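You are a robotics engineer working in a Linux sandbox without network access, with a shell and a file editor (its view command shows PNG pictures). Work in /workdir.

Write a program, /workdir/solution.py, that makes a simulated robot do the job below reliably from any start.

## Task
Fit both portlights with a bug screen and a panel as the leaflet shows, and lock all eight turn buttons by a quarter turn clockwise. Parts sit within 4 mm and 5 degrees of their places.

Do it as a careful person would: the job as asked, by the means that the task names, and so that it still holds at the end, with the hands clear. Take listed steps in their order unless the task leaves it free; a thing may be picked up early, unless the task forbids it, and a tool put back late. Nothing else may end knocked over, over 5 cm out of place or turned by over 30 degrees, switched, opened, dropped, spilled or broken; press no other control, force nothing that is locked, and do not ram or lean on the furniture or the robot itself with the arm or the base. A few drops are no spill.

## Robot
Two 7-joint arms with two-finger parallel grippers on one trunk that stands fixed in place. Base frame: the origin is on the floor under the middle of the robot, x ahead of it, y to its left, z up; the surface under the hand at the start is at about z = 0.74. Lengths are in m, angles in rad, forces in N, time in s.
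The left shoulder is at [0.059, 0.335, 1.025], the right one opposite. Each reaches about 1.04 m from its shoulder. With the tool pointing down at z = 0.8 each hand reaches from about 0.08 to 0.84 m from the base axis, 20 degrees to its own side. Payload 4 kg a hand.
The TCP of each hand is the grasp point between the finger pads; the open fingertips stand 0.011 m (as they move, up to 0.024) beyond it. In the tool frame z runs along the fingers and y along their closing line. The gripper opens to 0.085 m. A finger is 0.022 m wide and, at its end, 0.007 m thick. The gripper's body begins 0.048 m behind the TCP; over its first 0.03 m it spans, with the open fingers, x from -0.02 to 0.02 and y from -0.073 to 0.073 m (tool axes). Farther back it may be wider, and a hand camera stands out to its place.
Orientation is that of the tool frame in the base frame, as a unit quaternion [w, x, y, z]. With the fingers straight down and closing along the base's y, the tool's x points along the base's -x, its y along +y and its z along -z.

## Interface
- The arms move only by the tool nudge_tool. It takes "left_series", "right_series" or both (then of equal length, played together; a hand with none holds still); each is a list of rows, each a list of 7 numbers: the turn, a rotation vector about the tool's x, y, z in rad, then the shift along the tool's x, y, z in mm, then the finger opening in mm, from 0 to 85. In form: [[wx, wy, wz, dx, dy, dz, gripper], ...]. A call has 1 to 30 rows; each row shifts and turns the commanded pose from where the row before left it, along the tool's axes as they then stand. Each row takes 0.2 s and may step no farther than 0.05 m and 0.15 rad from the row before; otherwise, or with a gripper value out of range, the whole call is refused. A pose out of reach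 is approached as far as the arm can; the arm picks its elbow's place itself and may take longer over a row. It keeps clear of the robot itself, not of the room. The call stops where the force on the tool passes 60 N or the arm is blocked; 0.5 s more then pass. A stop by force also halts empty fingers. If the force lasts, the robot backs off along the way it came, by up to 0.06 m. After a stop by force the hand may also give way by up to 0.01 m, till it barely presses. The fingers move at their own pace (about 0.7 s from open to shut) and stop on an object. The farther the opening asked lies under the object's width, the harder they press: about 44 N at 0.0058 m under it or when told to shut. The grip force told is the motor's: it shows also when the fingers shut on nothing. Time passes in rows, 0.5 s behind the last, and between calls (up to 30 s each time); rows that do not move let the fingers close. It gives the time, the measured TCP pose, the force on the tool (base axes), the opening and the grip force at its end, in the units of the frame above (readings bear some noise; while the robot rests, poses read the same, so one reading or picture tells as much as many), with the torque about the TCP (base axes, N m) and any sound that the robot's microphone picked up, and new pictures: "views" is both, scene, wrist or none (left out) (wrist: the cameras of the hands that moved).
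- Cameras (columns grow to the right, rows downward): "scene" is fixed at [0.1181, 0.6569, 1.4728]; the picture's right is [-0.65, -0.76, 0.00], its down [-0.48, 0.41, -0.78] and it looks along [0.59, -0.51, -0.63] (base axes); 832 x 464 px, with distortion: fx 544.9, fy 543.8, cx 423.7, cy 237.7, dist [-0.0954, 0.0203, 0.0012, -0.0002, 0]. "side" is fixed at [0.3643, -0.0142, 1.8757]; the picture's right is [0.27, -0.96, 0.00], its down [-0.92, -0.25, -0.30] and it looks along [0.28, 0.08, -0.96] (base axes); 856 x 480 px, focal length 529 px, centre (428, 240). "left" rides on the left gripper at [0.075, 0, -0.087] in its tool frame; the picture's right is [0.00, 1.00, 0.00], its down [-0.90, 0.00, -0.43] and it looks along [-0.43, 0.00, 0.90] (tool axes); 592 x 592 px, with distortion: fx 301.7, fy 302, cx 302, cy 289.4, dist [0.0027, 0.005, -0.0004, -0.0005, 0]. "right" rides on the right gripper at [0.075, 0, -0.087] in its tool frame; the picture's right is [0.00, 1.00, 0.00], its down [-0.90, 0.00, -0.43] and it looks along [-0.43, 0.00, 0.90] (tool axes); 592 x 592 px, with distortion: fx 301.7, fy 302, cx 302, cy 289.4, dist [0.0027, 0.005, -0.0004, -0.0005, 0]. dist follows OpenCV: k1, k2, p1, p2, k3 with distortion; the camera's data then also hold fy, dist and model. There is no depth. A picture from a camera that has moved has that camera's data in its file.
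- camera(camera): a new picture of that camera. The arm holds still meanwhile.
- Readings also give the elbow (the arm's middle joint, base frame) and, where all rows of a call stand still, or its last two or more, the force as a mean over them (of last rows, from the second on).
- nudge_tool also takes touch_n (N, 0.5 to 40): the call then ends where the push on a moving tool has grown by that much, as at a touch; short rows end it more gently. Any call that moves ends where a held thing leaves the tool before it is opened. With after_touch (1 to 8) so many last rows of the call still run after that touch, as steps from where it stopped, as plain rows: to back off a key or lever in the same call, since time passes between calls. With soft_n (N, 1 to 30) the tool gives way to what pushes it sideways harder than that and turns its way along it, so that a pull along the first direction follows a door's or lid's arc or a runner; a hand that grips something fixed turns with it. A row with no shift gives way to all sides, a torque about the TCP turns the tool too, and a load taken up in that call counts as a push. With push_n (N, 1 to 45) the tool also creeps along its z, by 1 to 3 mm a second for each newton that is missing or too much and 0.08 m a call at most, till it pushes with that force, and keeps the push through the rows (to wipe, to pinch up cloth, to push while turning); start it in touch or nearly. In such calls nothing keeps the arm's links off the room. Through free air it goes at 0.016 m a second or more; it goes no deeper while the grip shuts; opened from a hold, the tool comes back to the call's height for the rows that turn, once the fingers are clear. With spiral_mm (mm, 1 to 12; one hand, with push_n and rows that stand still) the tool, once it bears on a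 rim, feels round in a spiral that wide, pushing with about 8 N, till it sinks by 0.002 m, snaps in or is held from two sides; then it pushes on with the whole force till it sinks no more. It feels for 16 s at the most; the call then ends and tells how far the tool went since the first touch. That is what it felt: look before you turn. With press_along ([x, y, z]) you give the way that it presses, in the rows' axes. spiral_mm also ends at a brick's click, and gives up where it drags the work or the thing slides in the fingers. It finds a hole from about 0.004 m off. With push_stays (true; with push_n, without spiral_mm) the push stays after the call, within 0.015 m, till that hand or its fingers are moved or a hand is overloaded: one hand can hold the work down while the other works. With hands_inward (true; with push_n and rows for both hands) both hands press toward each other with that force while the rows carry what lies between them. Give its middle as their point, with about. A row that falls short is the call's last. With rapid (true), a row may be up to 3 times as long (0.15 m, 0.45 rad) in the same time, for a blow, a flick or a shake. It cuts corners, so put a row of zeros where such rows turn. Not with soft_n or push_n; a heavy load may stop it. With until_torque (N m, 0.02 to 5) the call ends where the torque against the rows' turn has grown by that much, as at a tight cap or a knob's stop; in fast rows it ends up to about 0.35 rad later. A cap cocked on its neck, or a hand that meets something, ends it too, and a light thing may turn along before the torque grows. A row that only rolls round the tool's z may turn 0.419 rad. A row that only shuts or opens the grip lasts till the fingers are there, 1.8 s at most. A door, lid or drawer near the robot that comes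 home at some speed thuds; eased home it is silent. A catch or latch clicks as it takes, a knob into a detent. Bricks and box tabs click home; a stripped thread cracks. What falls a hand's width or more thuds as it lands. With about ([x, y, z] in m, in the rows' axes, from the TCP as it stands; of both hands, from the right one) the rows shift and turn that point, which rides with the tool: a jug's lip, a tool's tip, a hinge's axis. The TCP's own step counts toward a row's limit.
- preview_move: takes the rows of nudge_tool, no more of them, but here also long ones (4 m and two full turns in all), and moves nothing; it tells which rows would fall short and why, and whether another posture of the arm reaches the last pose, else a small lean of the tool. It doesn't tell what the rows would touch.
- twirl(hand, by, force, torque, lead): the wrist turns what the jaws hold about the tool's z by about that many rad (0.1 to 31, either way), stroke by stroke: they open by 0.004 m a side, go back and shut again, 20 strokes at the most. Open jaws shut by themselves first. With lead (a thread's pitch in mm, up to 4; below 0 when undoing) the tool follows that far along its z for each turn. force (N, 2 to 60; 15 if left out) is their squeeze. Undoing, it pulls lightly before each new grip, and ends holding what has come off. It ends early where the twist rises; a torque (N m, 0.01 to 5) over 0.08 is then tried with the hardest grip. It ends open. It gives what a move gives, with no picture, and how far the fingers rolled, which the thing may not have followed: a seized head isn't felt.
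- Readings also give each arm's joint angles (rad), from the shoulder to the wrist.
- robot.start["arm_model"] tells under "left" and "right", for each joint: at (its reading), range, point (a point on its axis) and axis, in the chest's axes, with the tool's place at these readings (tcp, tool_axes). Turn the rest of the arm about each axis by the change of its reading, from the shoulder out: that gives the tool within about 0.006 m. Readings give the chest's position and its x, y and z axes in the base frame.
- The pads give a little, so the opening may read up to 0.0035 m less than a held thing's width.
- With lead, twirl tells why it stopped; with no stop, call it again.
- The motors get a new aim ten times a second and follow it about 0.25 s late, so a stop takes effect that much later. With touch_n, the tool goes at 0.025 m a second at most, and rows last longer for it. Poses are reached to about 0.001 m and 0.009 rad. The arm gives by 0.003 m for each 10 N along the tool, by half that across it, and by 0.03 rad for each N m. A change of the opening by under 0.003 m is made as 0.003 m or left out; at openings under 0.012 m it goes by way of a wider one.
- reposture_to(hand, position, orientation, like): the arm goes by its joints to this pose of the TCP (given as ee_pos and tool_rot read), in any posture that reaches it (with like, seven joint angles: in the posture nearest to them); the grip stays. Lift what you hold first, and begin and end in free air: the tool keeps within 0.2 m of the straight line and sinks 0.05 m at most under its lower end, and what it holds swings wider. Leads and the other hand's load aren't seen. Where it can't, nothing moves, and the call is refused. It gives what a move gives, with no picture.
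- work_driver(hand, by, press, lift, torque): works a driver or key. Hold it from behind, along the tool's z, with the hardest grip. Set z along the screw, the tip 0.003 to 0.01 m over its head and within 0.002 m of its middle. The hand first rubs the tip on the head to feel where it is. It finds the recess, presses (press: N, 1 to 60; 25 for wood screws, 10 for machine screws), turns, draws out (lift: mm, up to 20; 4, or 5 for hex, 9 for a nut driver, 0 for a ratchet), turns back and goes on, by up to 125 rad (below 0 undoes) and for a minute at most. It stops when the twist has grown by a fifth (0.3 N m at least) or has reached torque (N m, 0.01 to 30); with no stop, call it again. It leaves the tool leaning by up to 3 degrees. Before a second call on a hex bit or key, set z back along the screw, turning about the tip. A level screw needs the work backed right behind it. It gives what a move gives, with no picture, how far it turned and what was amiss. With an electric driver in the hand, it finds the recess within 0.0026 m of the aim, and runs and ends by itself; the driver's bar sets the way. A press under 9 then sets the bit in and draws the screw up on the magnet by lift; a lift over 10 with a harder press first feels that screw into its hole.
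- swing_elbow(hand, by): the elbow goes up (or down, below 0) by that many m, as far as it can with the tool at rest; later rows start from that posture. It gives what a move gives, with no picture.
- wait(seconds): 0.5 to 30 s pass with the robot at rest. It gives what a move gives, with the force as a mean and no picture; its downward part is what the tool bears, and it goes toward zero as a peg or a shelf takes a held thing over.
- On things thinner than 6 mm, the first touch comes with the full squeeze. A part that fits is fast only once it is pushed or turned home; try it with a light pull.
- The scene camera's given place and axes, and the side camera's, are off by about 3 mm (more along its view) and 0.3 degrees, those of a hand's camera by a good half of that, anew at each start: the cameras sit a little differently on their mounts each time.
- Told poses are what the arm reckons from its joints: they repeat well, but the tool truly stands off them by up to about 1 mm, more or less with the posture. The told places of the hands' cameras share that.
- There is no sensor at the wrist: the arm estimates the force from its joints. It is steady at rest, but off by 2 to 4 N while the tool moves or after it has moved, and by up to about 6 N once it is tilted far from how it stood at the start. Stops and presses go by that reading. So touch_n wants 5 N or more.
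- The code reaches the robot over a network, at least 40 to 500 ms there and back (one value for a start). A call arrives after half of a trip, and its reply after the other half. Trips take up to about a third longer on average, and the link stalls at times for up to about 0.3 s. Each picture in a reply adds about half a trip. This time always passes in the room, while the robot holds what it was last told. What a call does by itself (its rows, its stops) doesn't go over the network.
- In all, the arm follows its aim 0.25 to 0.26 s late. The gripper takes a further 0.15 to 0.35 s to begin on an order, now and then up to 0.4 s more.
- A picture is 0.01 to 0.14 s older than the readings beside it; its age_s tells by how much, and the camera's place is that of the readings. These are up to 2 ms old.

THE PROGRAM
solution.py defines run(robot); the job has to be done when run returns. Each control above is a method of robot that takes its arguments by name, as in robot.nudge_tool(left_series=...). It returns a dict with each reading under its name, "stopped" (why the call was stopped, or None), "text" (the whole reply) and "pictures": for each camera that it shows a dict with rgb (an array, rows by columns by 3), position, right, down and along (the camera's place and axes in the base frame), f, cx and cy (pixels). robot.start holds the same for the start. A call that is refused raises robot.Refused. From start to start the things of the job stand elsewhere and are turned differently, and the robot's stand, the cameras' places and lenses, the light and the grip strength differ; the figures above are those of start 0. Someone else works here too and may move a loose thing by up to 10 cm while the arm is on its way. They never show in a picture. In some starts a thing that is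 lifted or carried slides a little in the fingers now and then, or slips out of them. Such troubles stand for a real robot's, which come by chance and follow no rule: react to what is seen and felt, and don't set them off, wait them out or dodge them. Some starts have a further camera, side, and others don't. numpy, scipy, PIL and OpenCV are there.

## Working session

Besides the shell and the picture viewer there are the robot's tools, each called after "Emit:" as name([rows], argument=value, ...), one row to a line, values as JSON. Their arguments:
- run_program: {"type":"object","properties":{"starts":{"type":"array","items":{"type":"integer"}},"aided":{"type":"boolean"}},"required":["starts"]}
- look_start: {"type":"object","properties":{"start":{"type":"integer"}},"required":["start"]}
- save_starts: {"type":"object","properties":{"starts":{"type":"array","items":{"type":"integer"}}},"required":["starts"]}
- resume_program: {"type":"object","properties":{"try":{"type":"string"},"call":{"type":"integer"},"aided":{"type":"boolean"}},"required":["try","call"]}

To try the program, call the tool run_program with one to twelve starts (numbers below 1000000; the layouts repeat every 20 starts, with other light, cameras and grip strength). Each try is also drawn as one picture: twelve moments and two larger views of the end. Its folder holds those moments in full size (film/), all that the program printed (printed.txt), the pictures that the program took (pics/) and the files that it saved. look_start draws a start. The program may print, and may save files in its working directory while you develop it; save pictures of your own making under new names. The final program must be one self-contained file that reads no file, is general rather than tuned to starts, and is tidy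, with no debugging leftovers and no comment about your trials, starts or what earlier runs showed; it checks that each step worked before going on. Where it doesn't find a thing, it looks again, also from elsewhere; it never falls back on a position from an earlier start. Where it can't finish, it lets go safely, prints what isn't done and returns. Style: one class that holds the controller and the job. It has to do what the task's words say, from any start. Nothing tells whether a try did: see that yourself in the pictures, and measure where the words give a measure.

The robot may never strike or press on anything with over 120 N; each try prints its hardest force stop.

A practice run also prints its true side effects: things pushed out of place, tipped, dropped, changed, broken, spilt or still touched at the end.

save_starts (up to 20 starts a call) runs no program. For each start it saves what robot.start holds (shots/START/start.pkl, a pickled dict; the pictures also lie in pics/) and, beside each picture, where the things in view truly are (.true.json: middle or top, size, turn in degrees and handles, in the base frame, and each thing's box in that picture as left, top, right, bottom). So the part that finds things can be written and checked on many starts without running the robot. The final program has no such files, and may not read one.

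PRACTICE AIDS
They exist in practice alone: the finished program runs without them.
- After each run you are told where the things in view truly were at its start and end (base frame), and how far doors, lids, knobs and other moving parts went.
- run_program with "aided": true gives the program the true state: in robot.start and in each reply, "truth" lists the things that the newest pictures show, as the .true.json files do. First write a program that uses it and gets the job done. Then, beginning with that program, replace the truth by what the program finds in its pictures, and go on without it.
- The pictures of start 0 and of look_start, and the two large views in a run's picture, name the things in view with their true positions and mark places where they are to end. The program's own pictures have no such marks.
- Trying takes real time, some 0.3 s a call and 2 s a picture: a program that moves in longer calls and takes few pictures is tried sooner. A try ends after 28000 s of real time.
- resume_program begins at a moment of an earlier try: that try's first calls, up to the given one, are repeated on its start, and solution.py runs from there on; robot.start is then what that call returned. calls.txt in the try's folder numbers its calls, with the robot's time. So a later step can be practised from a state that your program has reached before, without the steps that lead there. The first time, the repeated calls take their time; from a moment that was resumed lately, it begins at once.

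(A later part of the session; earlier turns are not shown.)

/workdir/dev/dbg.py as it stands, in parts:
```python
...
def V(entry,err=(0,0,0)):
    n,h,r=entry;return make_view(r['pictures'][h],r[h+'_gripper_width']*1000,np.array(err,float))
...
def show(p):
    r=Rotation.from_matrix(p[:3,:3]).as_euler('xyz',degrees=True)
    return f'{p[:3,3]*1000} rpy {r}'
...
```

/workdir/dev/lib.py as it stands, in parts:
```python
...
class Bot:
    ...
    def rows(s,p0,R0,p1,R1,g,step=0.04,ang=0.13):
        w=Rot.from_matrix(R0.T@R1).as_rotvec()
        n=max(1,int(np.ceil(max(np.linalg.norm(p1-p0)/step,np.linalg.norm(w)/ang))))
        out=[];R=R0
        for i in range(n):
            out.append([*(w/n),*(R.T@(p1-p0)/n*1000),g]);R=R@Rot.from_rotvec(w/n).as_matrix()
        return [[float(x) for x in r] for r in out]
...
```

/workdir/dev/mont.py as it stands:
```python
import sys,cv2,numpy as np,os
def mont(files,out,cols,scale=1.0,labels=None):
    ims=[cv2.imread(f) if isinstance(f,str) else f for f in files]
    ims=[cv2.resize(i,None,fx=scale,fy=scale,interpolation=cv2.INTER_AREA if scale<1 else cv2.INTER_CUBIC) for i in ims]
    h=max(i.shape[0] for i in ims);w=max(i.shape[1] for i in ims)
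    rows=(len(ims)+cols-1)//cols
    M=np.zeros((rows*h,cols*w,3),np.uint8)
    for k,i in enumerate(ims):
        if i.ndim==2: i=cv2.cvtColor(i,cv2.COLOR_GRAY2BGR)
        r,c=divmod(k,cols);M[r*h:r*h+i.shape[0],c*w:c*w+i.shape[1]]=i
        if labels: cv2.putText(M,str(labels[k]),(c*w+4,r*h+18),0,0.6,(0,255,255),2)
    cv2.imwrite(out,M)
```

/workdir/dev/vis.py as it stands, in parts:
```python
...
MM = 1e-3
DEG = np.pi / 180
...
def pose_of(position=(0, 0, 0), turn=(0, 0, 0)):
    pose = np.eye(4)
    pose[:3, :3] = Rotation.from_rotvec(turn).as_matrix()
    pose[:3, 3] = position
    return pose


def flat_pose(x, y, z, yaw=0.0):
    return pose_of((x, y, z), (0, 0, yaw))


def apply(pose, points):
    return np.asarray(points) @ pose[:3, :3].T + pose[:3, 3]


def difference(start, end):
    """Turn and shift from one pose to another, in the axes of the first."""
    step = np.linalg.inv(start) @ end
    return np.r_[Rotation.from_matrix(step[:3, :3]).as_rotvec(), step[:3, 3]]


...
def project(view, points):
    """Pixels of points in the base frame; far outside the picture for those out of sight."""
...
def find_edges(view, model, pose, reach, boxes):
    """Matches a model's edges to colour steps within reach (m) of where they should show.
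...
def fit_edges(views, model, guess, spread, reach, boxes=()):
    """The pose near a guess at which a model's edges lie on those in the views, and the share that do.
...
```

```bash
cd /workdir/dev; cat > t6.py <<'E'
from dbg import *
L=pickle.load(open('../runs/003_start0/log.pkl','rb'));M=pickle.load(open('../runs/005_start0/log.pkl','rb'))
def tune(fn,params,cases,steps,iters=3):
    params=dict(params);poses=[c[1] for c in cases]
    for it in range(iters):
        m=fn(**params);rows=[];rhs=[];n=len(cases);names=list(steps)
        for k,(v,g,sp) in enumerate(cases):
            p,s=fit_edges([v],m,g,sp,4*MM);p,s=fit_edges([v],m,p,sp,1.5*MM);poses[k]=p
            pts,nn,f,cl,seen=find_edges(v,m,p,1.2*MM,())
            def res(mm,pp):
                uv=project(v,apply(pp,mm.section[seen]));return np.einsum('nkc,nc->nk',uv-f[:,None],nn).max(1)
            e=res(m,p);J=np.zeros((len(e),6*n+len(names)))
            for j,d in enumerate(np.eye(6)*1e-5): J[:,6*k+j]=(res(m,p@pose_of(d[3:],d[:3]))-e)/1e-5
            for j,nm in enumerate(names):
                m2=fn(**{**params,nm:params[nm]+0.001})
                if len(m2.away)!=len(m.away): m2=fn(**{**params,nm:params[nm]-0.001});J[:,6*n+j]=-(res(m2,p)-e)/0.001
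                else: J[:,6*n+j]=(res(m2,p)-e)/0.001
            w=np.sqrt(cl)/(1+(e/0.8)**2)
            rows.append(J*w[:,None]);rhs.append(-e*w)
            Pm=np.zeros((6,J.shape[1]));Pm[:,6*k:6*k+6]=np.diag(0.5/np.array(sp));rows.append(Pm);rhs.append(-0.5*difference(g,p)/np.array(sp))
        x=np.linalg.lstsq(np.vstack(rows),np.concatenate(rhs),rcond=None)[0]
        for j,nm in enumerate(names): params[nm]+=x[6*n+j]
        print({k:round(float(v),2) for k,v in params.items()})
    m=fn(**params)
    for (v,g,sp),p in zip(cases,poses):
        p,s=fit_edges([v],m,p,sp,1.5*MM);print('  ',show(p),round(s,2))
    return params
E=np.array([1.0,-0.4,-1.5])*MM*0
g=flat_pose(0.66,0.07,0.77,-np.pi/2);sp=[0.02]*3+[0.01]*3
tune(frame_edges,dict(r=2,ox=241,oy=85,hx=55,hy=42.5,px=16.3,py=8.6),[(V(L[i]),g,sp) for i in(14,15,16,17,18,19,26,27,28,29)],['r','ox','oy','hx','hy','px','py'])
a=flat_pose(0.872,0.474,0.74,102*DEG);b=flat_pose(0.966,-0.261,0.74,-133*DEG);sp=[0.005,0.005,0.05]+[0.005]*2+[0.002]
tune(screen_edges,dict(r=1.5,t=5,hx=54,hy=41.5),[(V(L[i]),a,sp) for i in(4,5)]+[(V(M[i]),a,sp) for i in(2,3,4)]+[(V(M[i]),b,sp) for i in(10,11)]+[(V(L[i]),flat_pose(0.891,0.487,0.74,114*DEG),sp) for i in(8,)],['r','t'])
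a=flat_pose(0.636,0.433,0.74,-90.5*DEG);b=flat_pose(0.664,-0.331,0.74,45*DEG)
tune(panel_edges,dict(t=3,hx=82,hy=77,sx=76,sy=12.5,sz=3.8),[(V(L[i]),a,sp) for i in(9,10,11,12,13)]+[(V(M[i]),b,sp) for i in(18,19,20)],['t','sx','sy','sz'])
E
python3 t6.py
```

```text
{'r': 2.43, 'ox': 240.98, 'oy': 84.94, 'hx': 54.87, 'hy': 42.44, 'px': 16.28, 'py': 8.36}
{'r': 2.53, 'ox': 240.98, 'oy': 84.94, 'hx': 54.85, 'hy': 42.42, 'px': 16.29, 'py': 8.3}
{'r': 2.55, 'ox': 240.98, 'oy': 84.94, 'hx': 54.84, 'hy': 42.42, 'px': 16.29, 'py': 8.28}
   [661.53  71.1  771.03] rpy [  0.33   0.09 -89.89] 0.98
   [660.88  72.   770.83] rpy [ -0.06   0.21 -89.94] 0.98
   [661.28  70.94 770.91] rpy [  0.12   0.22 -89.93] 0.96
   [660.6   69.32 771.53] rpy [  0.22   0.13 -89.94] 0.96
   [659.79  69.54 771.63] rpy [  0.13   0.18 -89.9 ] 0.9
   [659.67  69.24 771.89] rpy [  0.16  -0.06 -89.93] 0.96
   [658.75  70.27 772.53] rpy [  0.07  -0.16 -89.93] 0.92
   [658.99  69.28 770.78] rpy [  0.08   0.14 -89.94] 0.91
   [660.23  69.51 771.97] rpy [  0.35   0.01 -90.04] 0.98
   [661.18  69.44 771.42] rpy [  0.23   0.14 -90.03] 0.98
{'r': 4.69, 't': 7.86, 'hx': 54.0, 'hy': 41.5}
{'r': 5.27, 't': 8.63, 'hx': 54.0, 'hy': 41.5}
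{'r': 5.62, 't': 8.91, 'hx': 54.0, 'hy': 41.5}
   [873.95 473.24 739.74] rpy [ -0.03  -0.1  102.03] 1.0
   [873.32 473.47 740.49] rpy [ -0.05  -0.18 102.08] 0.98
   [871.07 473.46 742.8 ] rpy [ -0.02  -0.03 102.24] 0.68
   [872.61 472.64 739.91] rpy [ -0.02  -0.   102.87] 0.79
   [872.42 472.47 739.99] rpy [ -0.01   0.04 102.76] 0.78
   [ 965.53 -262.12  742.04] rpy [  -0.01   -0.08 -132.91] 0.82
   [ 966.01 -261.77  740.24] rpy [   0.02   -0.02 -133.26] 0.89
   [892.27 486.85 741.28] rpy [  0.49  -0.12 114.16] 0.93
{'t': 1.8, 'hx': 82.0, 'hy': 77.0, 'sx': 75.35, 'sy': 12.53, 'sz': 3.34}
{'t': -0.86, 'hx': 82.0, 'hy': 77.0, 'sx': 75.02, 'sy': 12.7, 'sz': 1.01}
{'t': 3.22, 'hx': 82.0, 'hy': 77.0, 'sx': 74.94, 'sy': 12.83, 'sz': 1.99}
   [635.27 434.6  737.24] rpy [  0.25   0.06 -90.53] 0.63
   [641.19 431.08 737.78] rpy [  0.28   0.05 -90.53] 0.65
   [635.53 431.09 737.88] rpy [ -0.03   0.35 -90.1 ] 0.69
   [634.58 431.73 736.79] rpy [ -0.01   0.17 -90.2 ] 0.63
   [636.44 432.33 742.63] rpy [  0.04   0.1  -90.13] 0.9
   [ 667.09 -331.27  734.14] rpy [ 0.1 -0.1 44.6] 0.7
   [ 663.51 -330.65  732.23] rpy [-0.27  0.02 44.61] 0.82
   [ 664.02 -329.89  734.72] rpy [ 0.08 -0.   44.74] 0.73
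```

```bash
cd /workdir; ls; ls dev runs; cat dev/vis.py
```

```text
dev
pics
runs
shots
solution.py
start0
dev:
dbg.py
geo.py
lib.py
m1.png
m2.png
mont.py
summ.py
t1.py
t2.py
t3.py
t4.py
t5.py
t6.py
vis.py

runs:
002_start0
003_start0
004_start0
005_start0
from types import SimpleNamespace as Record

import cv2
import numpy as np
from scipy import ndimage
from scipy.spatial.transform import Rotation

MM = 1e-3
DEG = np.pi / 180
UP = np.array([0.0, 0.0, 1.0])
TABLE_Z = 0.74


# ---------------------------------------------------------------- poses (4 x 4 matrices)

def pose_of(position=(0, 0, 0), turn=(0, 0, 0)):
    pose = np.eye(4)
    pose[:3, :3] = Rotation.from_rotvec(turn).as_matrix()
    pose[:3, 3] = position
    return pose


def flat_pose(x, y, z, yaw=0.0):
    return pose_of((x, y, z), (0, 0, yaw))


def apply(pose, points):
    return np.asarray(points) @ pose[:3, :3].T + pose[:3, 3]


def difference(start, end):
    """Turn and shift from one pose to another, in the axes of the first."""
    step = np.linalg.inv(start) @ end
    return np.r_[Rotation.from_matrix(step[:3, :3]).as_rotvec(), step[:3, 3]]


def yaw_of(pose):
    return np.arctan2(pose[1, 0], pose[0, 0])


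# ---------------------------------------------------------------- the shapes

def outline(half_x, half_y, profile, probe, centre_x=0.0, hole=False, skip=0.0):
    """Samples along a rectangle's sides; sizes in mm.

    Each has the side's cross-section (profile: pairs of inset and height), the direction away
    from the material and the depth (probe) at which the material shows its plain colour.
    """
    samples = []
    for normal, offset, length in (((1, 0), half_x, half_y), ((-1, 0), half_x, half_y),
                                   ((0, 1), half_y, half_x), ((0, -1), half_y, half_x)):
        normal = np.array([*normal, 0.0])
        away = -normal if hole else normal
        for along in np.linspace(3 - length, length - 3, int(length / 1.5)):
            if abs(along) >= skip or length < skip:
                foot = normal * offset + np.cross(UP, normal) * along + (centre_x, 0, 0)
                section = [foot - away * inset + UP * z for inset, z in profile]
                samples.append((np.resize(section, (8, 3)) * MM, away, probe * MM))
    return samples


def oval(centre_x, centre_y, half_x, half_y, z, probe):
    """Samples round the two ends of an oval cut-out; sizes in mm."""
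    samples = []
    for end in (-1, 1):
        for angle in np.linspace(-75, 75, 9) * DEG:
            normal = np.array([end * np.cos(angle), np.sin(angle), 0])
            point = normal * half_y + (centre_x + end * (half_x - half_y), centre_y, z)
            samples.append((np.resize(point, (8, 3)) * MM, -normal, probe * MM))
    return samples


def slab(bottom, top, radius):
    """Cross-section of a plate's rounded edge."""
    arc = [(radius * (1 - np.cos(a)), radius * (1 - np.sin(a))) for a in np.arange(4) * 22 * DEG]
    return [(a, top - b) for a, b in arc] + [(a, bottom + b) for a, b in arc]


def edge_model(samples):
    section, away, probe = map(np.array, zip(*samples))
    return Record(section=section, away=away, probe=probe)


def frame_edges(r=2.0, ox=240, oy=85, hx=55, hy=42.5, px=16.5, py=9):
    return edge_model(outline(ox, oy, slab(-30, 0, r), 3)
                      + [s for x in (-150, 150) for s in outline(hx, hy, [(0, 0)], 3, x, hole=True)]
                      + [s for x in (-200, -100, 100, 200) for y in (-61, 61) for s in oval(x, y, px, py, 0.3, 2)])


def screen_edges(r=1.5, t=5, hx=54, hy=41.5):
    return edge_model(outline(hx, hy, slab(0, t, r), 3.5))


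def panel_edges(t=3, hx=82, hy=77, sx=76, sy=12.5, sz=3.8):
    return edge_model(outline(hx, hy, slab(0, t, 0.5), 6.5) + outline(sx, sy, [(0, sz)], 5, skip=14))


# Outline of one half of the gripper in a hand camera's picture (offsets from the picture's centre
# over the focal length, times 300), for three openings.
GRIPPER_OPENINGS = (10, 40, 85)
GRIPPER_OUTLINES = np.array([
    [(10, 26), (46, 34), (59, 82), (102, 100), (132, 110), (320, 265), (320, 330), (0, 330), (0, 206), (10, 206), (10, 135), (10, 75)],
    [(46, 28), (82, 36), (99, 80), (157, 100), (194, 113), (320, 222), (320, 330), (0, 330), (0, 206), (62, 206), (57, 138), (45, 75)],
    [(106, 45), (137, 45), (172, 85), (232, 122), (287, 140), (320, 142), (320, 330), (0, 330), (0, 206), (127, 206), (137, 170), (103, 85)],
]) / 300


# ---------------------------------------------------------------- pictures

def make_view(picture, opening=None, mount_error=(0, 0, 0)):
    """A picture with its camera's pose and lens, and the pixels that the gripper leaves free."""
    pose = np.eye(4)
    axes = np.array([picture["right"], picture["down"], picture["along"]]).T
    pose[:3, :3] = Rotation.from_matrix(axes).as_matrix()
    pose[:3, 3] = picture["position"] + pose[:3, :3] @ mount_error
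    focal = np.array([picture["f"], picture.get("fy", picture["f"])])
    centre = np.array([picture["cx"], picture["cy"]]) - 0.5
    rgb = np.asarray(picture["rgb"], np.float32)
    free = np.ones(rgb.shape[:2], np.uint8)
    if opening is not None:
        half = np.apply_along_axis(lambda v: np.interp(opening, GRIPPER_OPENINGS, v), 0, GRIPPER_OUTLINES)
        for side in (-1, 1):
            cv2.fillPoly(free, [np.int32(half * (side, 1) * focal + centre)], 0)
        free = cv2.erode(free, cv2.getStructuringElement(cv2.MORPH_ELLIPSE, (21, 21)))
    return Record(rgb=rgb, free=free.astype(np.float32), pose=pose, focal=focal, centre=centre,
                  dist=picture.get("dist", np.zeros(5)))


def project(view, points):
    """Pixels of points in the base frame; far outside the picture for those out of sight."""
    local = (points - view.pose[:3, 3]) @ view.pose[:3, :3]
    depth = np.maximum(local[..., 2], 1e-4)
    x, y = np.clip(local[..., 0] / depth, -1.6, 1.6), np.clip(local[..., 1] / depth, -1.6, 1.6)
    k1, k2, p1, p2, k3 = view.dist
    r2 = x * x + y * y
    radial = 1 + r2 * (k1 + r2 * (k2 + r2 * k3))
    bent = np.stack([x * radial + 2 * p1 * x * y + p2 * (r2 + 2 * x * x),
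                     y * radial + 2 * p2 * x * y + p1 * (r2 + 2 * y * y)], -1)
    return bent * view.focal + view.centre


def sample(image, pixels):
    return cv2.remap(image, pixels.astype(np.float32), None, cv2.INTER_LINEAR)


def hidden_by(view, points, boxes):
    """Which points lie behind one of the boxes (pose, low corner, high corner)."""
    hidden = np.zeros(len(points), bool)
    for pose, low, high in boxes:
        inverse = np.linalg.inv(pose)
        eye = apply(inverse, view.pose[:3, 3])
        rays = apply(inverse, points) - eye + 1e-12
        a, b = (np.array(low) - eye) / rays, (np.array(high) - eye) / rays
        enter, leave = np.minimum(a, b).max(1), np.maximum(a, b).min(1)
        hidden |= (enter < leave) & (enter < 1) & (leave > 0)
    return hidden


def find_edges(view, model, pose, reach, boxes):
    """Matches a model's edges to colour steps within reach (m) of where they should show.

    Gives the model points in sight, the normal of each edge in the picture, the pixel where the
    step was found, and how clear it is (0 to 1).
    """
    away = model.away @ pose[:3, :3].T
    section = apply(pose, model.section)
    pixels = project(view, section)
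    along = project(view, section[:, 0] + np.cross(pose[:3, 2], away) * MM) - pixels[:, 0]
    normal = along[:, ::-1] * (1, -1) / (np.linalg.norm(along, axis=1, keepdims=True) + 1e-9)
    scale = ((project(view, section[:, 0] + away * MM) - pixels[:, 0]) * normal).sum(1) / MM
    normal *= np.sign(scale)[:, None]
    scale = np.abs(scale)
    outermost = np.arange(len(away)), np.einsum("nkc,nc->nk", pixels, normal).argmax(1)
    points, pixels = model.section[outermost], pixels[outermost]

    span = np.maximum(reach * scale, 1.5)
    ends = pixels[:, None] + normal[:, None] * np.outer(np.minimum(span, 6) + 1, (-1, 0, 1))[..., None]
    seen = (sample(view.free, ends).min(1) > 0.99) & (scale > 150)
    seen &= ~hidden_by(view, section[outermost], boxes)
    if not seen.any():
        return np.zeros((0, 3)), np.zeros((0, 2)), np.zeros((0, 2)), np.zeros(0), seen
    points, pixels, normal, scale, span = (a[seen] for a in (points, pixels, normal, scale, span))

    offsets = np.arange(-np.ceil(span.max()) - 4, np.ceil(span.max()) + 4.1, 0.5)
    sideways = normal[:, None, ::-1] * (1, -1)
    line = pixels[:, None] + normal[:, None] * offsets[:, None]
    colours = np.mean([sample(view.rgb, line + k * sideways) for k in (-1.5, -0.5, 0.5, 1.5)], 0)
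    probe = (pixels - normal * np.maximum(model.probe[seen] * scale, 2.5)[:, None])[:, None]
    material = sample(view.rgb, probe + sideways * np.arange(-2, 3)[:, None]).mean(1, keepdims=True)
    step = ndimage.gaussian_filter1d(np.linalg.norm(colours - material, axis=2), 1.6, order=1, mode="nearest")
    peak = (step == ndimage.maximum_filter1d(step, 3)) & (np.abs(offsets) <= span[:, None])
    peak &= sample(view.free, line) > 0.99
    merit = np.sqrt(np.maximum(step, 0)) * peak * (1 - 0.5 * (offsets / span[:, None]) ** 2)
    rows, best = np.arange(len(points)), np.clip(merit.argmax(1), 1, len(offsets) - 2)
    before, at, after = step[rows, best - 1], step[rows, best], step[rows, best + 1]
    found = offsets[best] + 0.25 * np.clip((before - after) / np.minimum(before - 2 * at + after, -1e-6), -2, 2)
    clarity = np.clip((at - 1) / 4, 0, 1) * (merit[rows, best] > 0)
    return points, normal, pixels + normal * found[:, None], clarity, seen


def fit_edges(views, model, guess, spread, reach, boxes=()):
    """The pose near a guess at which a model's edges lie on those in the views, and the share that do.

    spread is how far the guess may be off: turns about, then shifts along its axes.
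    """
    pose = guess
    nudges = [pose_of(d[3:], d[:3]) for d in np.eye(6) * 1e-5]
    for limit in np.maximum(reach * np.array([1, 1, 0.6, 0.35, 0.2, 0.1]), 0.7 * MM):
        matches = [find_edges(view, model, pose, limit, boxes) for view in views]
        clarity = np.concatenate([match[3] for match in matches])
        if clarity.sum() < 10:
            return guess, 0.0

        def misfit(trial):
            return np.concatenate([((project(view, apply(trial, points)) - found) * normal).sum(1)
                                   for view, (points, normal, found, *_) in zip(views, matches)])

        error = misfit(pose)
        slopes = np.stack([misfit(pose @ nudge) - error for nudge in nudges], 1) / 1e-5
        step, prior = np.zeros(6), np.diag(1 / np.square(spread))
        for tolerance in np.maximum(limit / MM * np.array([2, 1, 1, 0.5, 0.5]), 0.6):
            weight = 0.5 * clarity / (1 + ((error + slopes @ step) / tolerance) ** 2) ** 2
            step = -np.linalg.solve(slopes.T * weight @ slopes + prior,
                                    slopes.T @ (weight * error) + prior @ difference(guess, pose))
        pose = pose @ pose_of(step[3:], step[:3])
    return pose, float(np.mean(np.minimum(2 * clarity, 1) * (np.abs(misfit(pose)) < 1.0)))
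```

```bash
cd /workdir; cat dev/lib.py; cat dev/geo.py dev/dbg.py dev/mont.py; cat solution.py | head -150
```

```text
import numpy as np, cv2, pickle
from scipy.spatial.transform import Rotation as Rot
DOWN=np.array([[-1.,0,0],[0,1,0],[0,0,-1]])
def Rz(a): return Rot.from_rotvec([0,0,a]).as_matrix()
def Ry(a): return Rot.from_rotvec([0,a,0]).as_matrix()
def Rx(a): return Rot.from_rotvec([a,0,0]).as_matrix()
class Bot:
    def __init__(s,robot):
        s.r=robot; s.last=robot.start; s.grip={'left':85,'right':85}; s.log=[]
    def pose(s,h):
        q=s.last[h+'_tool_rot']
        return np.array(s.last[h+'_ee_pos']),Rot.from_quat([q[1],q[2],q[3],q[0]]).as_matrix()
    def rows(s,p0,R0,p1,R1,g,step=0.04,ang=0.13):
        w=Rot.from_matrix(R0.T@R1).as_rotvec()
        n=max(1,int(np.ceil(max(np.linalg.norm(p1-p0)/step,np.linalg.norm(w)/ang))))
        out=[];R=R0
        for i in range(n):
            out.append([*(w/n),*(R.T@(p1-p0)/n*1000),g]);R=R@Rot.from_rotvec(w/n).as_matrix()
        return [[float(x) for x in r] for r in out]
    def go(s,h,p,R,g=None,step=0.04,ang=0.13,**kw):
        if g is not None: s.grip[h]=g
        p0,R0=s.pose(h);p=np.array(p,float)
        rows=s.rows(p0,R0,p,R,s.grip[h],step,ang)
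        for i in range(0,len(rows),30):
            s.last=s.r.nudge_tool(**{h+'_series':rows[i:i+30]},**kw)
        p1,R1=s.pose(h)
        print(h,'t',s.last['time_s'],'to',np.round(p,4),'err mm',np.round((p1-p)*1000,1),'rot',np.round(Rot.from_matrix(R1@R.T).as_rotvec(),4),'F',s.last[h+'_force'],'w',s.last[h+'_gripper_width'],s.last[h+'_grasp_force'],'q',s.last[h+'_joint angles'],s.last['stopped'])
        return s.last
    def snap(s,h,name=''):
        r=s.r.camera(camera=h)
        s.log.append((name,h,r))
        pickle.dump(s.log,open('log.pkl','wb'))
        return r
def tool(psi,lean=0.0,leandir=None):
    """camera direction psi (azimuth); fingers lean by `lean` toward azimuth leandir (default psi)"""
    R=Rz(psi)@np.diag([1.,-1,-1])
    if leandir is None: leandir=psi
    ax=np.array([np.sin(leandir),-np.cos(leandir),0])
    return Rot.from_rotvec(ax*lean).as_matrix()@R
class Kin:
    def __init__(s,m,chest):
        s.at=np.array(m['at']);s.pt=np.array(m['point'])+chest;s.ax=np.array(m['axis']);s.ax/=np.linalg.norm(s.ax,axis=1)[:,None]
        s.tcp=np.array(m['tcp'])+chest;s.R=np.array(m['tool_axes']).T;s.lim=np.array(m['range'])
    def fk(s,q):
        R=np.eye(3);t=np.zeros(3);P=[];A=[]
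        for i in range(7):
            P.append(R@s.pt[i]+t);A.append(R@s.ax[i])
            Ri=Rot.from_rotvec(s.ax[i]*(q[i]-s.at[i])).as_matrix()
            t=t+R@(s.pt[i]-Ri@s.pt[i]);R=R@Ri
        return R@s.tcp+t,R@s.R,np.array(P),np.array(A)
    def ik(s,p,R,q,pull=None):
        q=np.array(q,float)
        for it in range(80):
            t,Rt,P,A=s.fk(q)
            e=np.r_[p-t,0.3*Rot.from_matrix(R@Rt.T).as_rotvec()]
            J=np.vstack([np.cross(A,t-P).T,0.3*A.T])
            Ji=J.T@np.linalg.inv(J@J.T+1e-4*np.eye(6))
            d=Ji@e
            if pull is not None and it<50: d+=0.2*(np.eye(7)-Ji@J)@(pull-q)
            d*=min(1,0.3/np.abs(d).max())
            q=np.clip(q+d,s.lim[:,0],s.lim[:,1])
        return q,np.linalg.norm(e)
import numpy as np, cv2, pickle, json, glob
def project(pic,P):
    P=np.asarray(P,float)
    d=P-np.asarray(pic['position'])
    z=d@np.asarray(pic['along']);x=d@np.asarray(pic['right'])/z;y=d@np.asarray(pic['down'])/z
    if 'dist' in pic:
        k1,k2,p1,p2,k3=pic['dist'];r2=x*x+y*y;f=1+k1*r2+k2*r2*r2+k3*r2**3
        x,y=x*f+2*p1*x*y+p2*(r2+2*x*x),y*f+p1*(r2+2*y*y)+2*p2*x*y
    return np.stack([pic['f']*x+pic['cx'],pic.get('fy',pic['f'])*y+pic['cy']],-1)
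def ortho(pic,c,half,res,z,yaw=0):
    # image up = +x, image left = +y
    n0=int(2*half[0]/res);n1=int(2*half[1]/res)
    a=-(np.arange(n0)-(n0-1)/2)*res;b=-(np.arange(n1)-(n1-1)/2)*res
    A,B=np.meshgrid(a,b,indexing='ij')
    X=c[0]+A*np.cos(yaw)-B*np.sin(yaw);Y=c[1]+A*np.sin(yaw)+B*np.cos(yaw)
    uv=project(pic,np.stack([X,Y,np.full_like(X,z)],-1)).astype(np.float32)
    return cv2.remap(pic['rgb'][...,::-1].copy(),uv[...,0],uv[...,1],cv2.INTER_CUBIC)
def loadpic(png):
    p=json.load(open(png[:-4]+'.json'));p['rgb']=cv2.imread(png)[...,::-1].copy()
    for k in('position','right','down','along'):p[k]=np.array(p[k])
    return p
def truth(s):
    th={}
    for f in glob.glob(f'/workdir/shots/{s}/pics/*.true.json'):
        for t in json.load(open(f))['things']:
            th[(t['name'],tuple(t['centre']))]=t
    return list(th.values())
from vis import *
from mont import mont
import pickle
np.set_printoptions(precision=2,suppress=True,linewidth=200)
def V(entry,err=(0,0,0)):
    n,h,r=entry;return make_view(r['pictures'][h],r[h+'_gripper_width']*1000,np.array(err,float))
def overlay(v,items,zoom=1):
    im=cv2.resize(v.rgb[...,::-1].astype(np.uint8),None,fx=zoom,fy=zoom,interpolation=cv2.INTER_CUBIC)
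    c,_=cv2.findContours((1-v.free).astype(np.uint8),cv2.RETR_LIST,cv2.CHAIN_APPROX_SIMPLE)
    cv2.drawContours(im,[x*zoom for x in c],-1,(255,0,255),1)
    for m,p,boxes in items:
        pts,n,f,cl,_=find_edges(v,m,p,1*MM,boxes)
        if not len(pts): continue
        uv=project(v,apply(p,pts));e=((uv-f)*n).sum(1)
        for q,ee,c in zip(uv,e,cl):
            cv2.circle(im,tuple(np.int32((q+0.5)*zoom*16-8)),16,(0,255,0) if abs(ee)<1 and c>0.3 else (0,0,255),-1,cv2.LINE_AA,4)
    return im
def show(p):
    r=Rotation.from_matrix(p[:3,:3]).as_euler('xyz',degrees=True)
    return f'{p[:3,3]*1000} rpy {r}'
def sides(v,m,p,boxes=(),key=None):
    pts,n,f,cl,seen=find_edges(v,m,p,1.5*MM,boxes)
    P=apply(p,pts);uv=project(v,P);e=((f-uv)*n).sum(1)
    aw=m.away[seen];sc=((project(v,P+aw@p[:3,:3].T*MM)-uv)*n).sum(1)
    return pts,aw,e/sc,cl,seen
import sys,cv2,numpy as np,os
def mont(files,out,cols,scale=1.0,labels=None):
    ims=[cv2.imread(f) if isinstance(f,str) else f for f in files]
    ims=[cv2.resize(i,None,fx=scale,fy=scale,interpolation=cv2.INTER_AREA if scale<1 else cv2.INTER_CUBIC) for i in ims]
    h=max(i.shape[0] for i in ims);w=max(i.shape[1] for i in ims)
    rows=(len(ims)+cols-1)//cols
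    M=np.zeros((rows*h,cols*w,3),np.uint8)
    for k,i in enumerate(ims):
        if i.ndim==2: i=cv2.cvtColor(i,cv2.COLOR_GRAY2BGR)
        r,c=divmod(k,cols);M[r*h:r*h+i.shape[0],c*w:c*w+i.shape[1]]=i
        if labels: cv2.putText(M,str(labels[k]),(c*w+4,r*h+18),0,0.6,(0,255,255),2)
    cv2.imwrite(out,M)
import numpy as np, cv2, pickle
from scipy.spatial.transform import Rotation as Rot
DOWN=np.array([[-1.,0,0],[0,1,0],[0,0,-1]])
def Rz(a): return Rot.from_rotvec([0,0,a]).as_matrix()
def Ry(a): return Rot.from_rotvec([0,a,0]).as_matrix()
def Rx(a): return Rot.from_rotvec([a,0,0]).as_matrix()
class Bot:
    def __init__(s,robot):
        s.r=robot; s.last=robot.start; s.grip={'left':85,'right':85}; s.log=[]
    def pose(s,h):
        q=s.last[h+'_tool_rot']
        return np.array(s.last[h+'_ee_pos']),Rot.from_quat([q[1],q[2],q[3],q[0]]).as_matrix()
    def rows(s,p0,R0,p1,R1,g,step=0.04,ang=0.13):
        w=Rot.from_matrix(R0.T@R1).as_rotvec()
        n=max(1,int(np.ceil(max(np.linalg.norm(p1-p0)/step,np.linalg.norm(w)/ang))))
        out=[];R=R0
        for i in range(n):
            out.append([*(w/n),*(R.T@(p1-p0)/n*1000),g]);R=R@Rot.from_rotvec(w/n).as_matrix()
        return [[float(x) for x in r] for r in out]
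    def go(s,h,p,R,g=None,step=0.04,ang=0.13,**kw):
        if g is not None: s.grip[h]=g
        p0,R0=s.pose(h);p=np.array(p,float)
        rows=s.rows(p0,R0,p,R,s.grip[h],step,ang)
        for i in range(0,len(rows),30):
            s.last=s.r.nudge_tool(**{h+'_series':rows[i:i+30]},**kw)
        p1,R1=s.pose(h)
        print(h,'t',s.last['time_s'],'to',np.round(p,4),'err mm',np.round((p1-p)*1000,1),'rot',np.round(Rot.from_matrix(R1@R.T).as_rotvec(),4),'F',s.last[h+'_force'],'w',s.last[h+'_gripper_width'],s.last[h+'_grasp_force'],'q',s.last[h+'_joint angles'],s.last['stopped'])
        return s.last
    def snap(s,h,name=''):
        r=s.r.camera(camera=h)
        s.log.append((name,h,r))
        pickle.dump(s.log,open('log.pkl','wb'))
        return r
def tool(psi,lean=0.0,leandir=None):
    """camera direction psi (azimuth); fingers lean by `lean` toward azimuth leandir (default psi)"""
    R=Rz(psi)@np.diag([1.,-1,-1])
    if leandir is None: leandir=psi
    ax=np.array([np.sin(leandir),-np.cos(leandir),0])
    return Rot.from_rotvec(ax*lean).as_matrix()@R
class Kin:
    def __init__(s,m,chest):
        s.at=np.array(m['at']);s.pt=np.array(m['point'])+chest;s.ax=np.array(m['axis']);s.ax/=np.linalg.norm(s.ax,axis=1)[:,None]
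        s.tcp=np.array(m['tcp'])+chest;s.R=np.array(m['tool_axes']).T;s.lim=np.array(m['range'])
    def fk(s,q):
        R=np.eye(3);t=np.zeros(3);P=[];A=[]
        for i in range(7):
            P.append(R@s.pt[i]+t);A.append(R@s.ax[i])
            Ri=Rot.from_rotvec(s.ax[i]*(q[i]-s.at[i])).as_matrix()
            t=t+R@(s.pt[i]-Ri@s.pt[i]);R=R@Ri
        return R@s.tcp+t,R@s.R,np.array(P),np.array(A)
    def ik(s,p,R,q,pull=None):
        q=np.array(q,float)
        for it in range(80):
            t,Rt,P,A=s.fk(q)
            e=np.r_[p-t,0.3*Rot.from_matrix(R@Rt.T).as_rotvec()]
            J=np.vstack([np.cross(A,t-P).T,0.3*A.T])
            Ji=J.T@np.linalg.inv(J@J.T+1e-4*np.eye(6))
            d=Ji@e
            if pull is not None and it<50: d+=0.2*(np.eye(7)-Ji@J)@(pull-q)
            d*=min(1,0.3/np.abs(d).max())
            q=np.clip(q+d,s.lim[:,0],s.lim[:,1])
        return q,np.linalg.norm(e)
def run(robot):
    np.set_printoptions(precision=4,suppress=True,linewidth=200)
    b=Bot(robot)
    def home(h):
        sg=1 if h=='left' else -1
        x,y,z,w=Rot.from_matrix(tool(0)).as_quat()
        b.last=robot.reposture_to(hand=h,position=[0.5,0.33*sg,1.05],orientation=[w,x,y,z],like=[0,0.33,0,1.46,0,1.37,0])
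    def look(h,name):
        b.last=robot.nudge_tool(**{h+'_series':[[0,0,0,0,0,0,b.grip[h]]]},views='wrist')
        b.log.append((name,h,b.last))
    def grip(h,g):
        b.grip[h]=g
        b.last=robot.nudge_tool(**{h+'_series':[[0,0,0,0,0,0,g]]*2})
        print('grip',b.last[h+'_gripper_width'],b.last[h+'_grasp_force'],b.last[h+'_force'],b.last[h+'_torque'],b.last['stopped'])
    def tcp(c,zlow,psi,L):
        R=tool(psi,L);p=np.array([c[0],c[1],0])-R[:,2]*0.017
        p[2]=zlow+0.024*np.cos(L)+0.011*np.sin(L)
        return p,R
    U=np.array([0,0,1.])
    def pick(h,c,zlow,psi,L,g):
        p,R=tcp(c,zlow,psi,L)
        b.go(h,p+0.09*U-0.03*R[:,2],R,85);look(h,'pre')
        b.go(h,p+0.03*U,R,g);look(h,'pre2')
        b.go(h,p,R,touch_n=8)
        grip(h,0);look(h,'gripped')
        b.go(h,p+0.06*U,R);look(h,'lifted')
        return p,R
    def place(h,c,zlow,psi,L,g,hover):
        p,R=tcp(c,zlow,psi,L)
        b.go(h,p+0.07*U,R);look(h,'high')
        b.go(h,p+hover*U,R);look(h,'hover')
        b.go(h,p-0.005*U,R,step=0.003,touch_n=8);print(b.last['text'][:300]);look(h,'down')
        grip(h,g)
        b.go(h,p+0.06*U,R);grip(h,85);look(h,'placed')
    home('left');home('right')
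    for h,y in(('left',0.33),('right',-0.33)):
        b.go(h,[0.55,y,1.08],tool(0,0.6));look(h,'survey')
    h='left'
    p,R=pick(h,(0.872,0.474),0.7475,np.radians(12),0.5,60)
    b.go(h,[0.66,0.45,p[2]+0.07],tool(-0.8,0.5))
    place(h,(0.66,0.22),0.7555,np.radians(-90),0.5,44,0.027)
    b.go(h,[0.5,0.33,1.05],tool(0))
    h='right'
    p,R=pick(h,(0.966,-0.261),0.7475,np.radians(15),0.72,55)
    b.go(h,[0.68,-0.28,p[2]+0.07],tool(0.9,0.72))
    place(h,(0.66,-0.08),0.7555,np.radians(90),0.72,24,0.027)
    b.go(h,[0.5,-0.33,1.05],tool(0))
    b.go('left',[0.35,0.6,1.05],tool(0))
    p,R=pick(h,(0.664,-0.331),0.7465,np.radians(-45),0.56,45)
    b.go(h,[0.62,-0.28,p[2]+0.07],tool(0,0.56))
    place(h,(0.66,0.22),0.7765,0,0.56,30,0.025)
    b.go(h,[0.5,-0.33,1.05],tool(0))
    h='left'
    for c,psi in(((0.599,0.27),-90),((0.721,0.17),-90),((0.599,0.17),90)):
        p,R=tcp(c,0.7775,np.radians(psi),0)
        b.go(h,p+0.06*U,R,85);look(h,'b0')
        b.go(h,p+0.02*U,R,22);look(h,'b1')
        b.go(h,p,R,touch_n=8)
        grip(h,0)
        for k in range(8):
            b.last=robot.nudge_tool(**{h+'_series':[[0,0,np.radians(6),0,0,0,0]]*2})
            print(k,b.last[h+'_force'],b.last[h+'_torque'],b.last[h+'_gripper_width'],b.last[h+'_grasp_force'],b.last[h+'_joint angles'][6],b.last['stopped'],[v for k,v in b.last.items() if 'sound' in k or 'hear' in k])
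        print(b.last['text'][-300:])
        look(h,'b2')
        grip(h,20)
        b.go(h,p+0.06*U,b.pose(h)[1]);grip(h,85);look(h,'b3')
    b.go(h,[0.61,0.22,0.86],tool(0,0.25));look(h,'done')
    pickle.dump(b.log,open('log.pkl','wb'))
```

View /workdir/start0/pics/000_side.png

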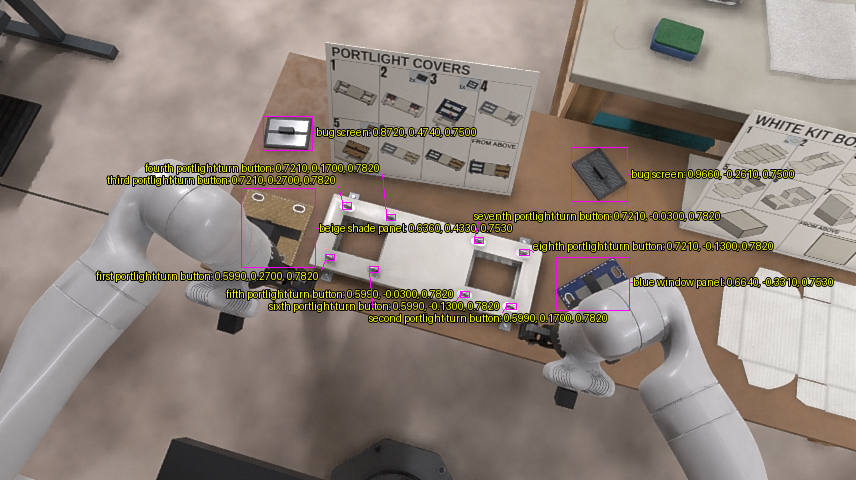

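```bash
cd /workdir/dev; cat t5.py t6.py summ.py; python summ.py | head -120
```

```text
from dbg import *
L=pickle.load(open('../runs/003_start0/log.pkl','rb'))
m=frame_edges();g=flat_pose(0.66,0.07,0.77,-np.pi/2)
A=[];B=[]
for i in (0,1,14,15,16,17,18,19,20,26,27,28,29,31,34):
    v=V(L[i]);p,s=fit_edges([v],m,g,[0.02]*3+[0.01]*3,5*MM)
    pts,aw,e,cl,seen=sides(v,m,p);idx=np.nonzero(seen)[0]
    n0=len(outline(240,85,[(0,0)],3));n1=n0+2*len(outline(55,42.5,[(0,0)],3))
    med=lambda k:np.median(e[k&(cl>0.4)]) if (k&(cl>0.4)).sum()>4 else np.nan
    ax=np.abs(aw[:,0])>0.7
    print(i,show(p),round(s,2),'outer',np.array([med((idx<n0)&ax),med((idx<n0)&~ax)]),'hole',np.array([med((idx>=n0)&(idx<n1)&ax),med((idx>=n0)&(idx<n1)&~ax)]),'plate',np.array([med((idx>=n1)&ax),med((idx>=n1)&~ax)]))
    p,s=fit_edges([v],m,g,[0.001]*3+[0.01]*3,5*MM)
    if i>1: A.append(np.c_[-v.pose[:3,:3],np.eye(3)]);B.append(p[:3,3])
    if i==16: im=overlay(v,[(m,p,())])
A=np.vstack(A);B=np.concatenate(B);x=np.linalg.lstsq(A,B,rcond=None)[0];print(x*1000,'res',((A@x-B)*1000).reshape(-1,3).std(0))
from dbg import *
L=pickle.load(open('../runs/003_start0/log.pkl','rb'));M=pickle.load(open('../runs/005_start0/log.pkl','rb'))
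def tune(fn,params,cases,steps,iters=3):
    params=dict(params);poses=[c[1] for c in cases]
    for it in range(iters):
        m=fn(**params);rows=[];rhs=[];n=len(cases);names=list(steps)
        for k,(v,g,sp) in enumerate(cases):
            p,s=fit_edges([v],m,g,sp,4*MM);p,s=fit_edges([v],m,p,sp,1.5*MM);poses[k]=p
            pts,nn,f,cl,seen=find_edges(v,m,p,1.2*MM,())
            def res(mm,pp):
                uv=project(v,apply(pp,mm.section[seen]));return np.einsum('nkc,nc->nk',uv-f[:,None],nn).max(1)
            e=res(m,p);J=np.zeros((len(e),6*n+len(names)))
            for j,d in enumerate(np.eye(6)*1e-5): J[:,6*k+j]=(res(m,p@pose_of(d[3:],d[:3]))-e)/1e-5
            for j,nm in enumerate(names):
                m2=fn(**{**params,nm:params[nm]+0.001})
                if len(m2.away)!=len(m.away): m2=fn(**{**params,nm:params[nm]-0.001});J[:,6*n+j]=-(res(m2,p)-e)/0.001
                else: J[:,6*n+j]=(res(m2,p)-e)/0.001
            w=np.sqrt(cl)/(1+(e/0.8)**2)
            rows.append(J*w[:,None]);rhs.append(-e*w)
            Pm=np.zeros((6,J.shape[1]));Pm[:,6*k:6*k+6]=np.diag(0.5/np.array(sp));rows.append(Pm);rhs.append(-0.5*difference(g,p)/np.array(sp))
        x=np.linalg.lstsq(np.vstack(rows),np.concatenate(rhs),rcond=None)[0]
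        for j,nm in enumerate(names): params[nm]+=x[6*n+j]
        print({k:round(float(v),2) for k,v in params.items()})
    m=fn(**params)
    for (v,g,sp),p in zip(cases,poses):
        p,s=fit_edges([v],m,p,sp,1.5*MM);print('  ',show(p),round(s,2))
    return params
E=np.array([1.0,-0.4,-1.5])*MM*0
g=flat_pose(0.66,0.07,0.77,-np.pi/2);sp=[0.02]*3+[0.01]*3
tune(frame_edges,dict(r=2,ox=241,oy=85,hx=55,hy=42.5,px=16.3,py=8.6),[(V(L[i]),g,sp) for i in(14,15,16,17,18,19,26,27,28,29)],['r','ox','oy','hx','hy','px','py'])
a=flat_pose(0.872,0.474,0.74,102*DEG);b=flat_pose(0.966,-0.261,0.74,-133*DEG);sp=[0.005,0.005,0.05]+[0.005]*2+[0.002]
tune(screen_edges,dict(r=1.5,t=5,hx=54,hy=41.5),[(V(L[i]),a,sp) for i in(4,5)]+[(V(M[i]),a,sp) for i in(2,3,4)]+[(V(M[i]),b,sp) for i in(10,11)]+[(V(L[i]),flat_pose(0.891,0.487,0.74,114*DEG),sp) for i in(8,)],['r','t'])
a=flat_pose(0.636,0.433,0.74,-90.5*DEG);b=flat_pose(0.664,-0.331,0.74,45*DEG)
tune(panel_edges,dict(t=3,hx=82,hy=77,sx=76,sy=12.5,sz=3.8),[(V(L[i]),a,sp) for i in(9,10,11,12,13)]+[(V(M[i]),b,sp) for i in(18,19,20)],['t','sx','sy','sz'])
import json,glob,pickle,numpy as np
for s in range(20):
    th={}
    for f in glob.glob(f'shots/{s}/pics/*.true.json'):
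        for t in json.load(open(f))['things']:
            th[(t['name'],tuple(t['centre']))]=t
    st=pickle.load(open(f'shots/{s}/start.pkl','rb'))
    print('==',s,list(st['pictures']),st['left_ee_pos'],st['right_ee_pos'],st['chest position'],st['pictures']['scene']['position'])
    for k,t in sorted(th.items()):
        if 'button' in k[0] and not k[0].startswith(('first','eighth','third','fifth')): continue
        print('   ',k,t.get('size'),t.get('yaw'),t.get('foot_top_z'),t.get('now'))Traceback (most recent call last):
  File "/workdir/dev/summ.py", line 7, in <module>
    st=pickle.load(open(f'shots/{s}/start.pkl','rb'))
                   ~~~~^^^^^^^^^^^^^^^^^^^^^^^^^^^^^
FileNotFoundError: [Errno 2] No such file or directory: 'shots/0/start.pkl'
```

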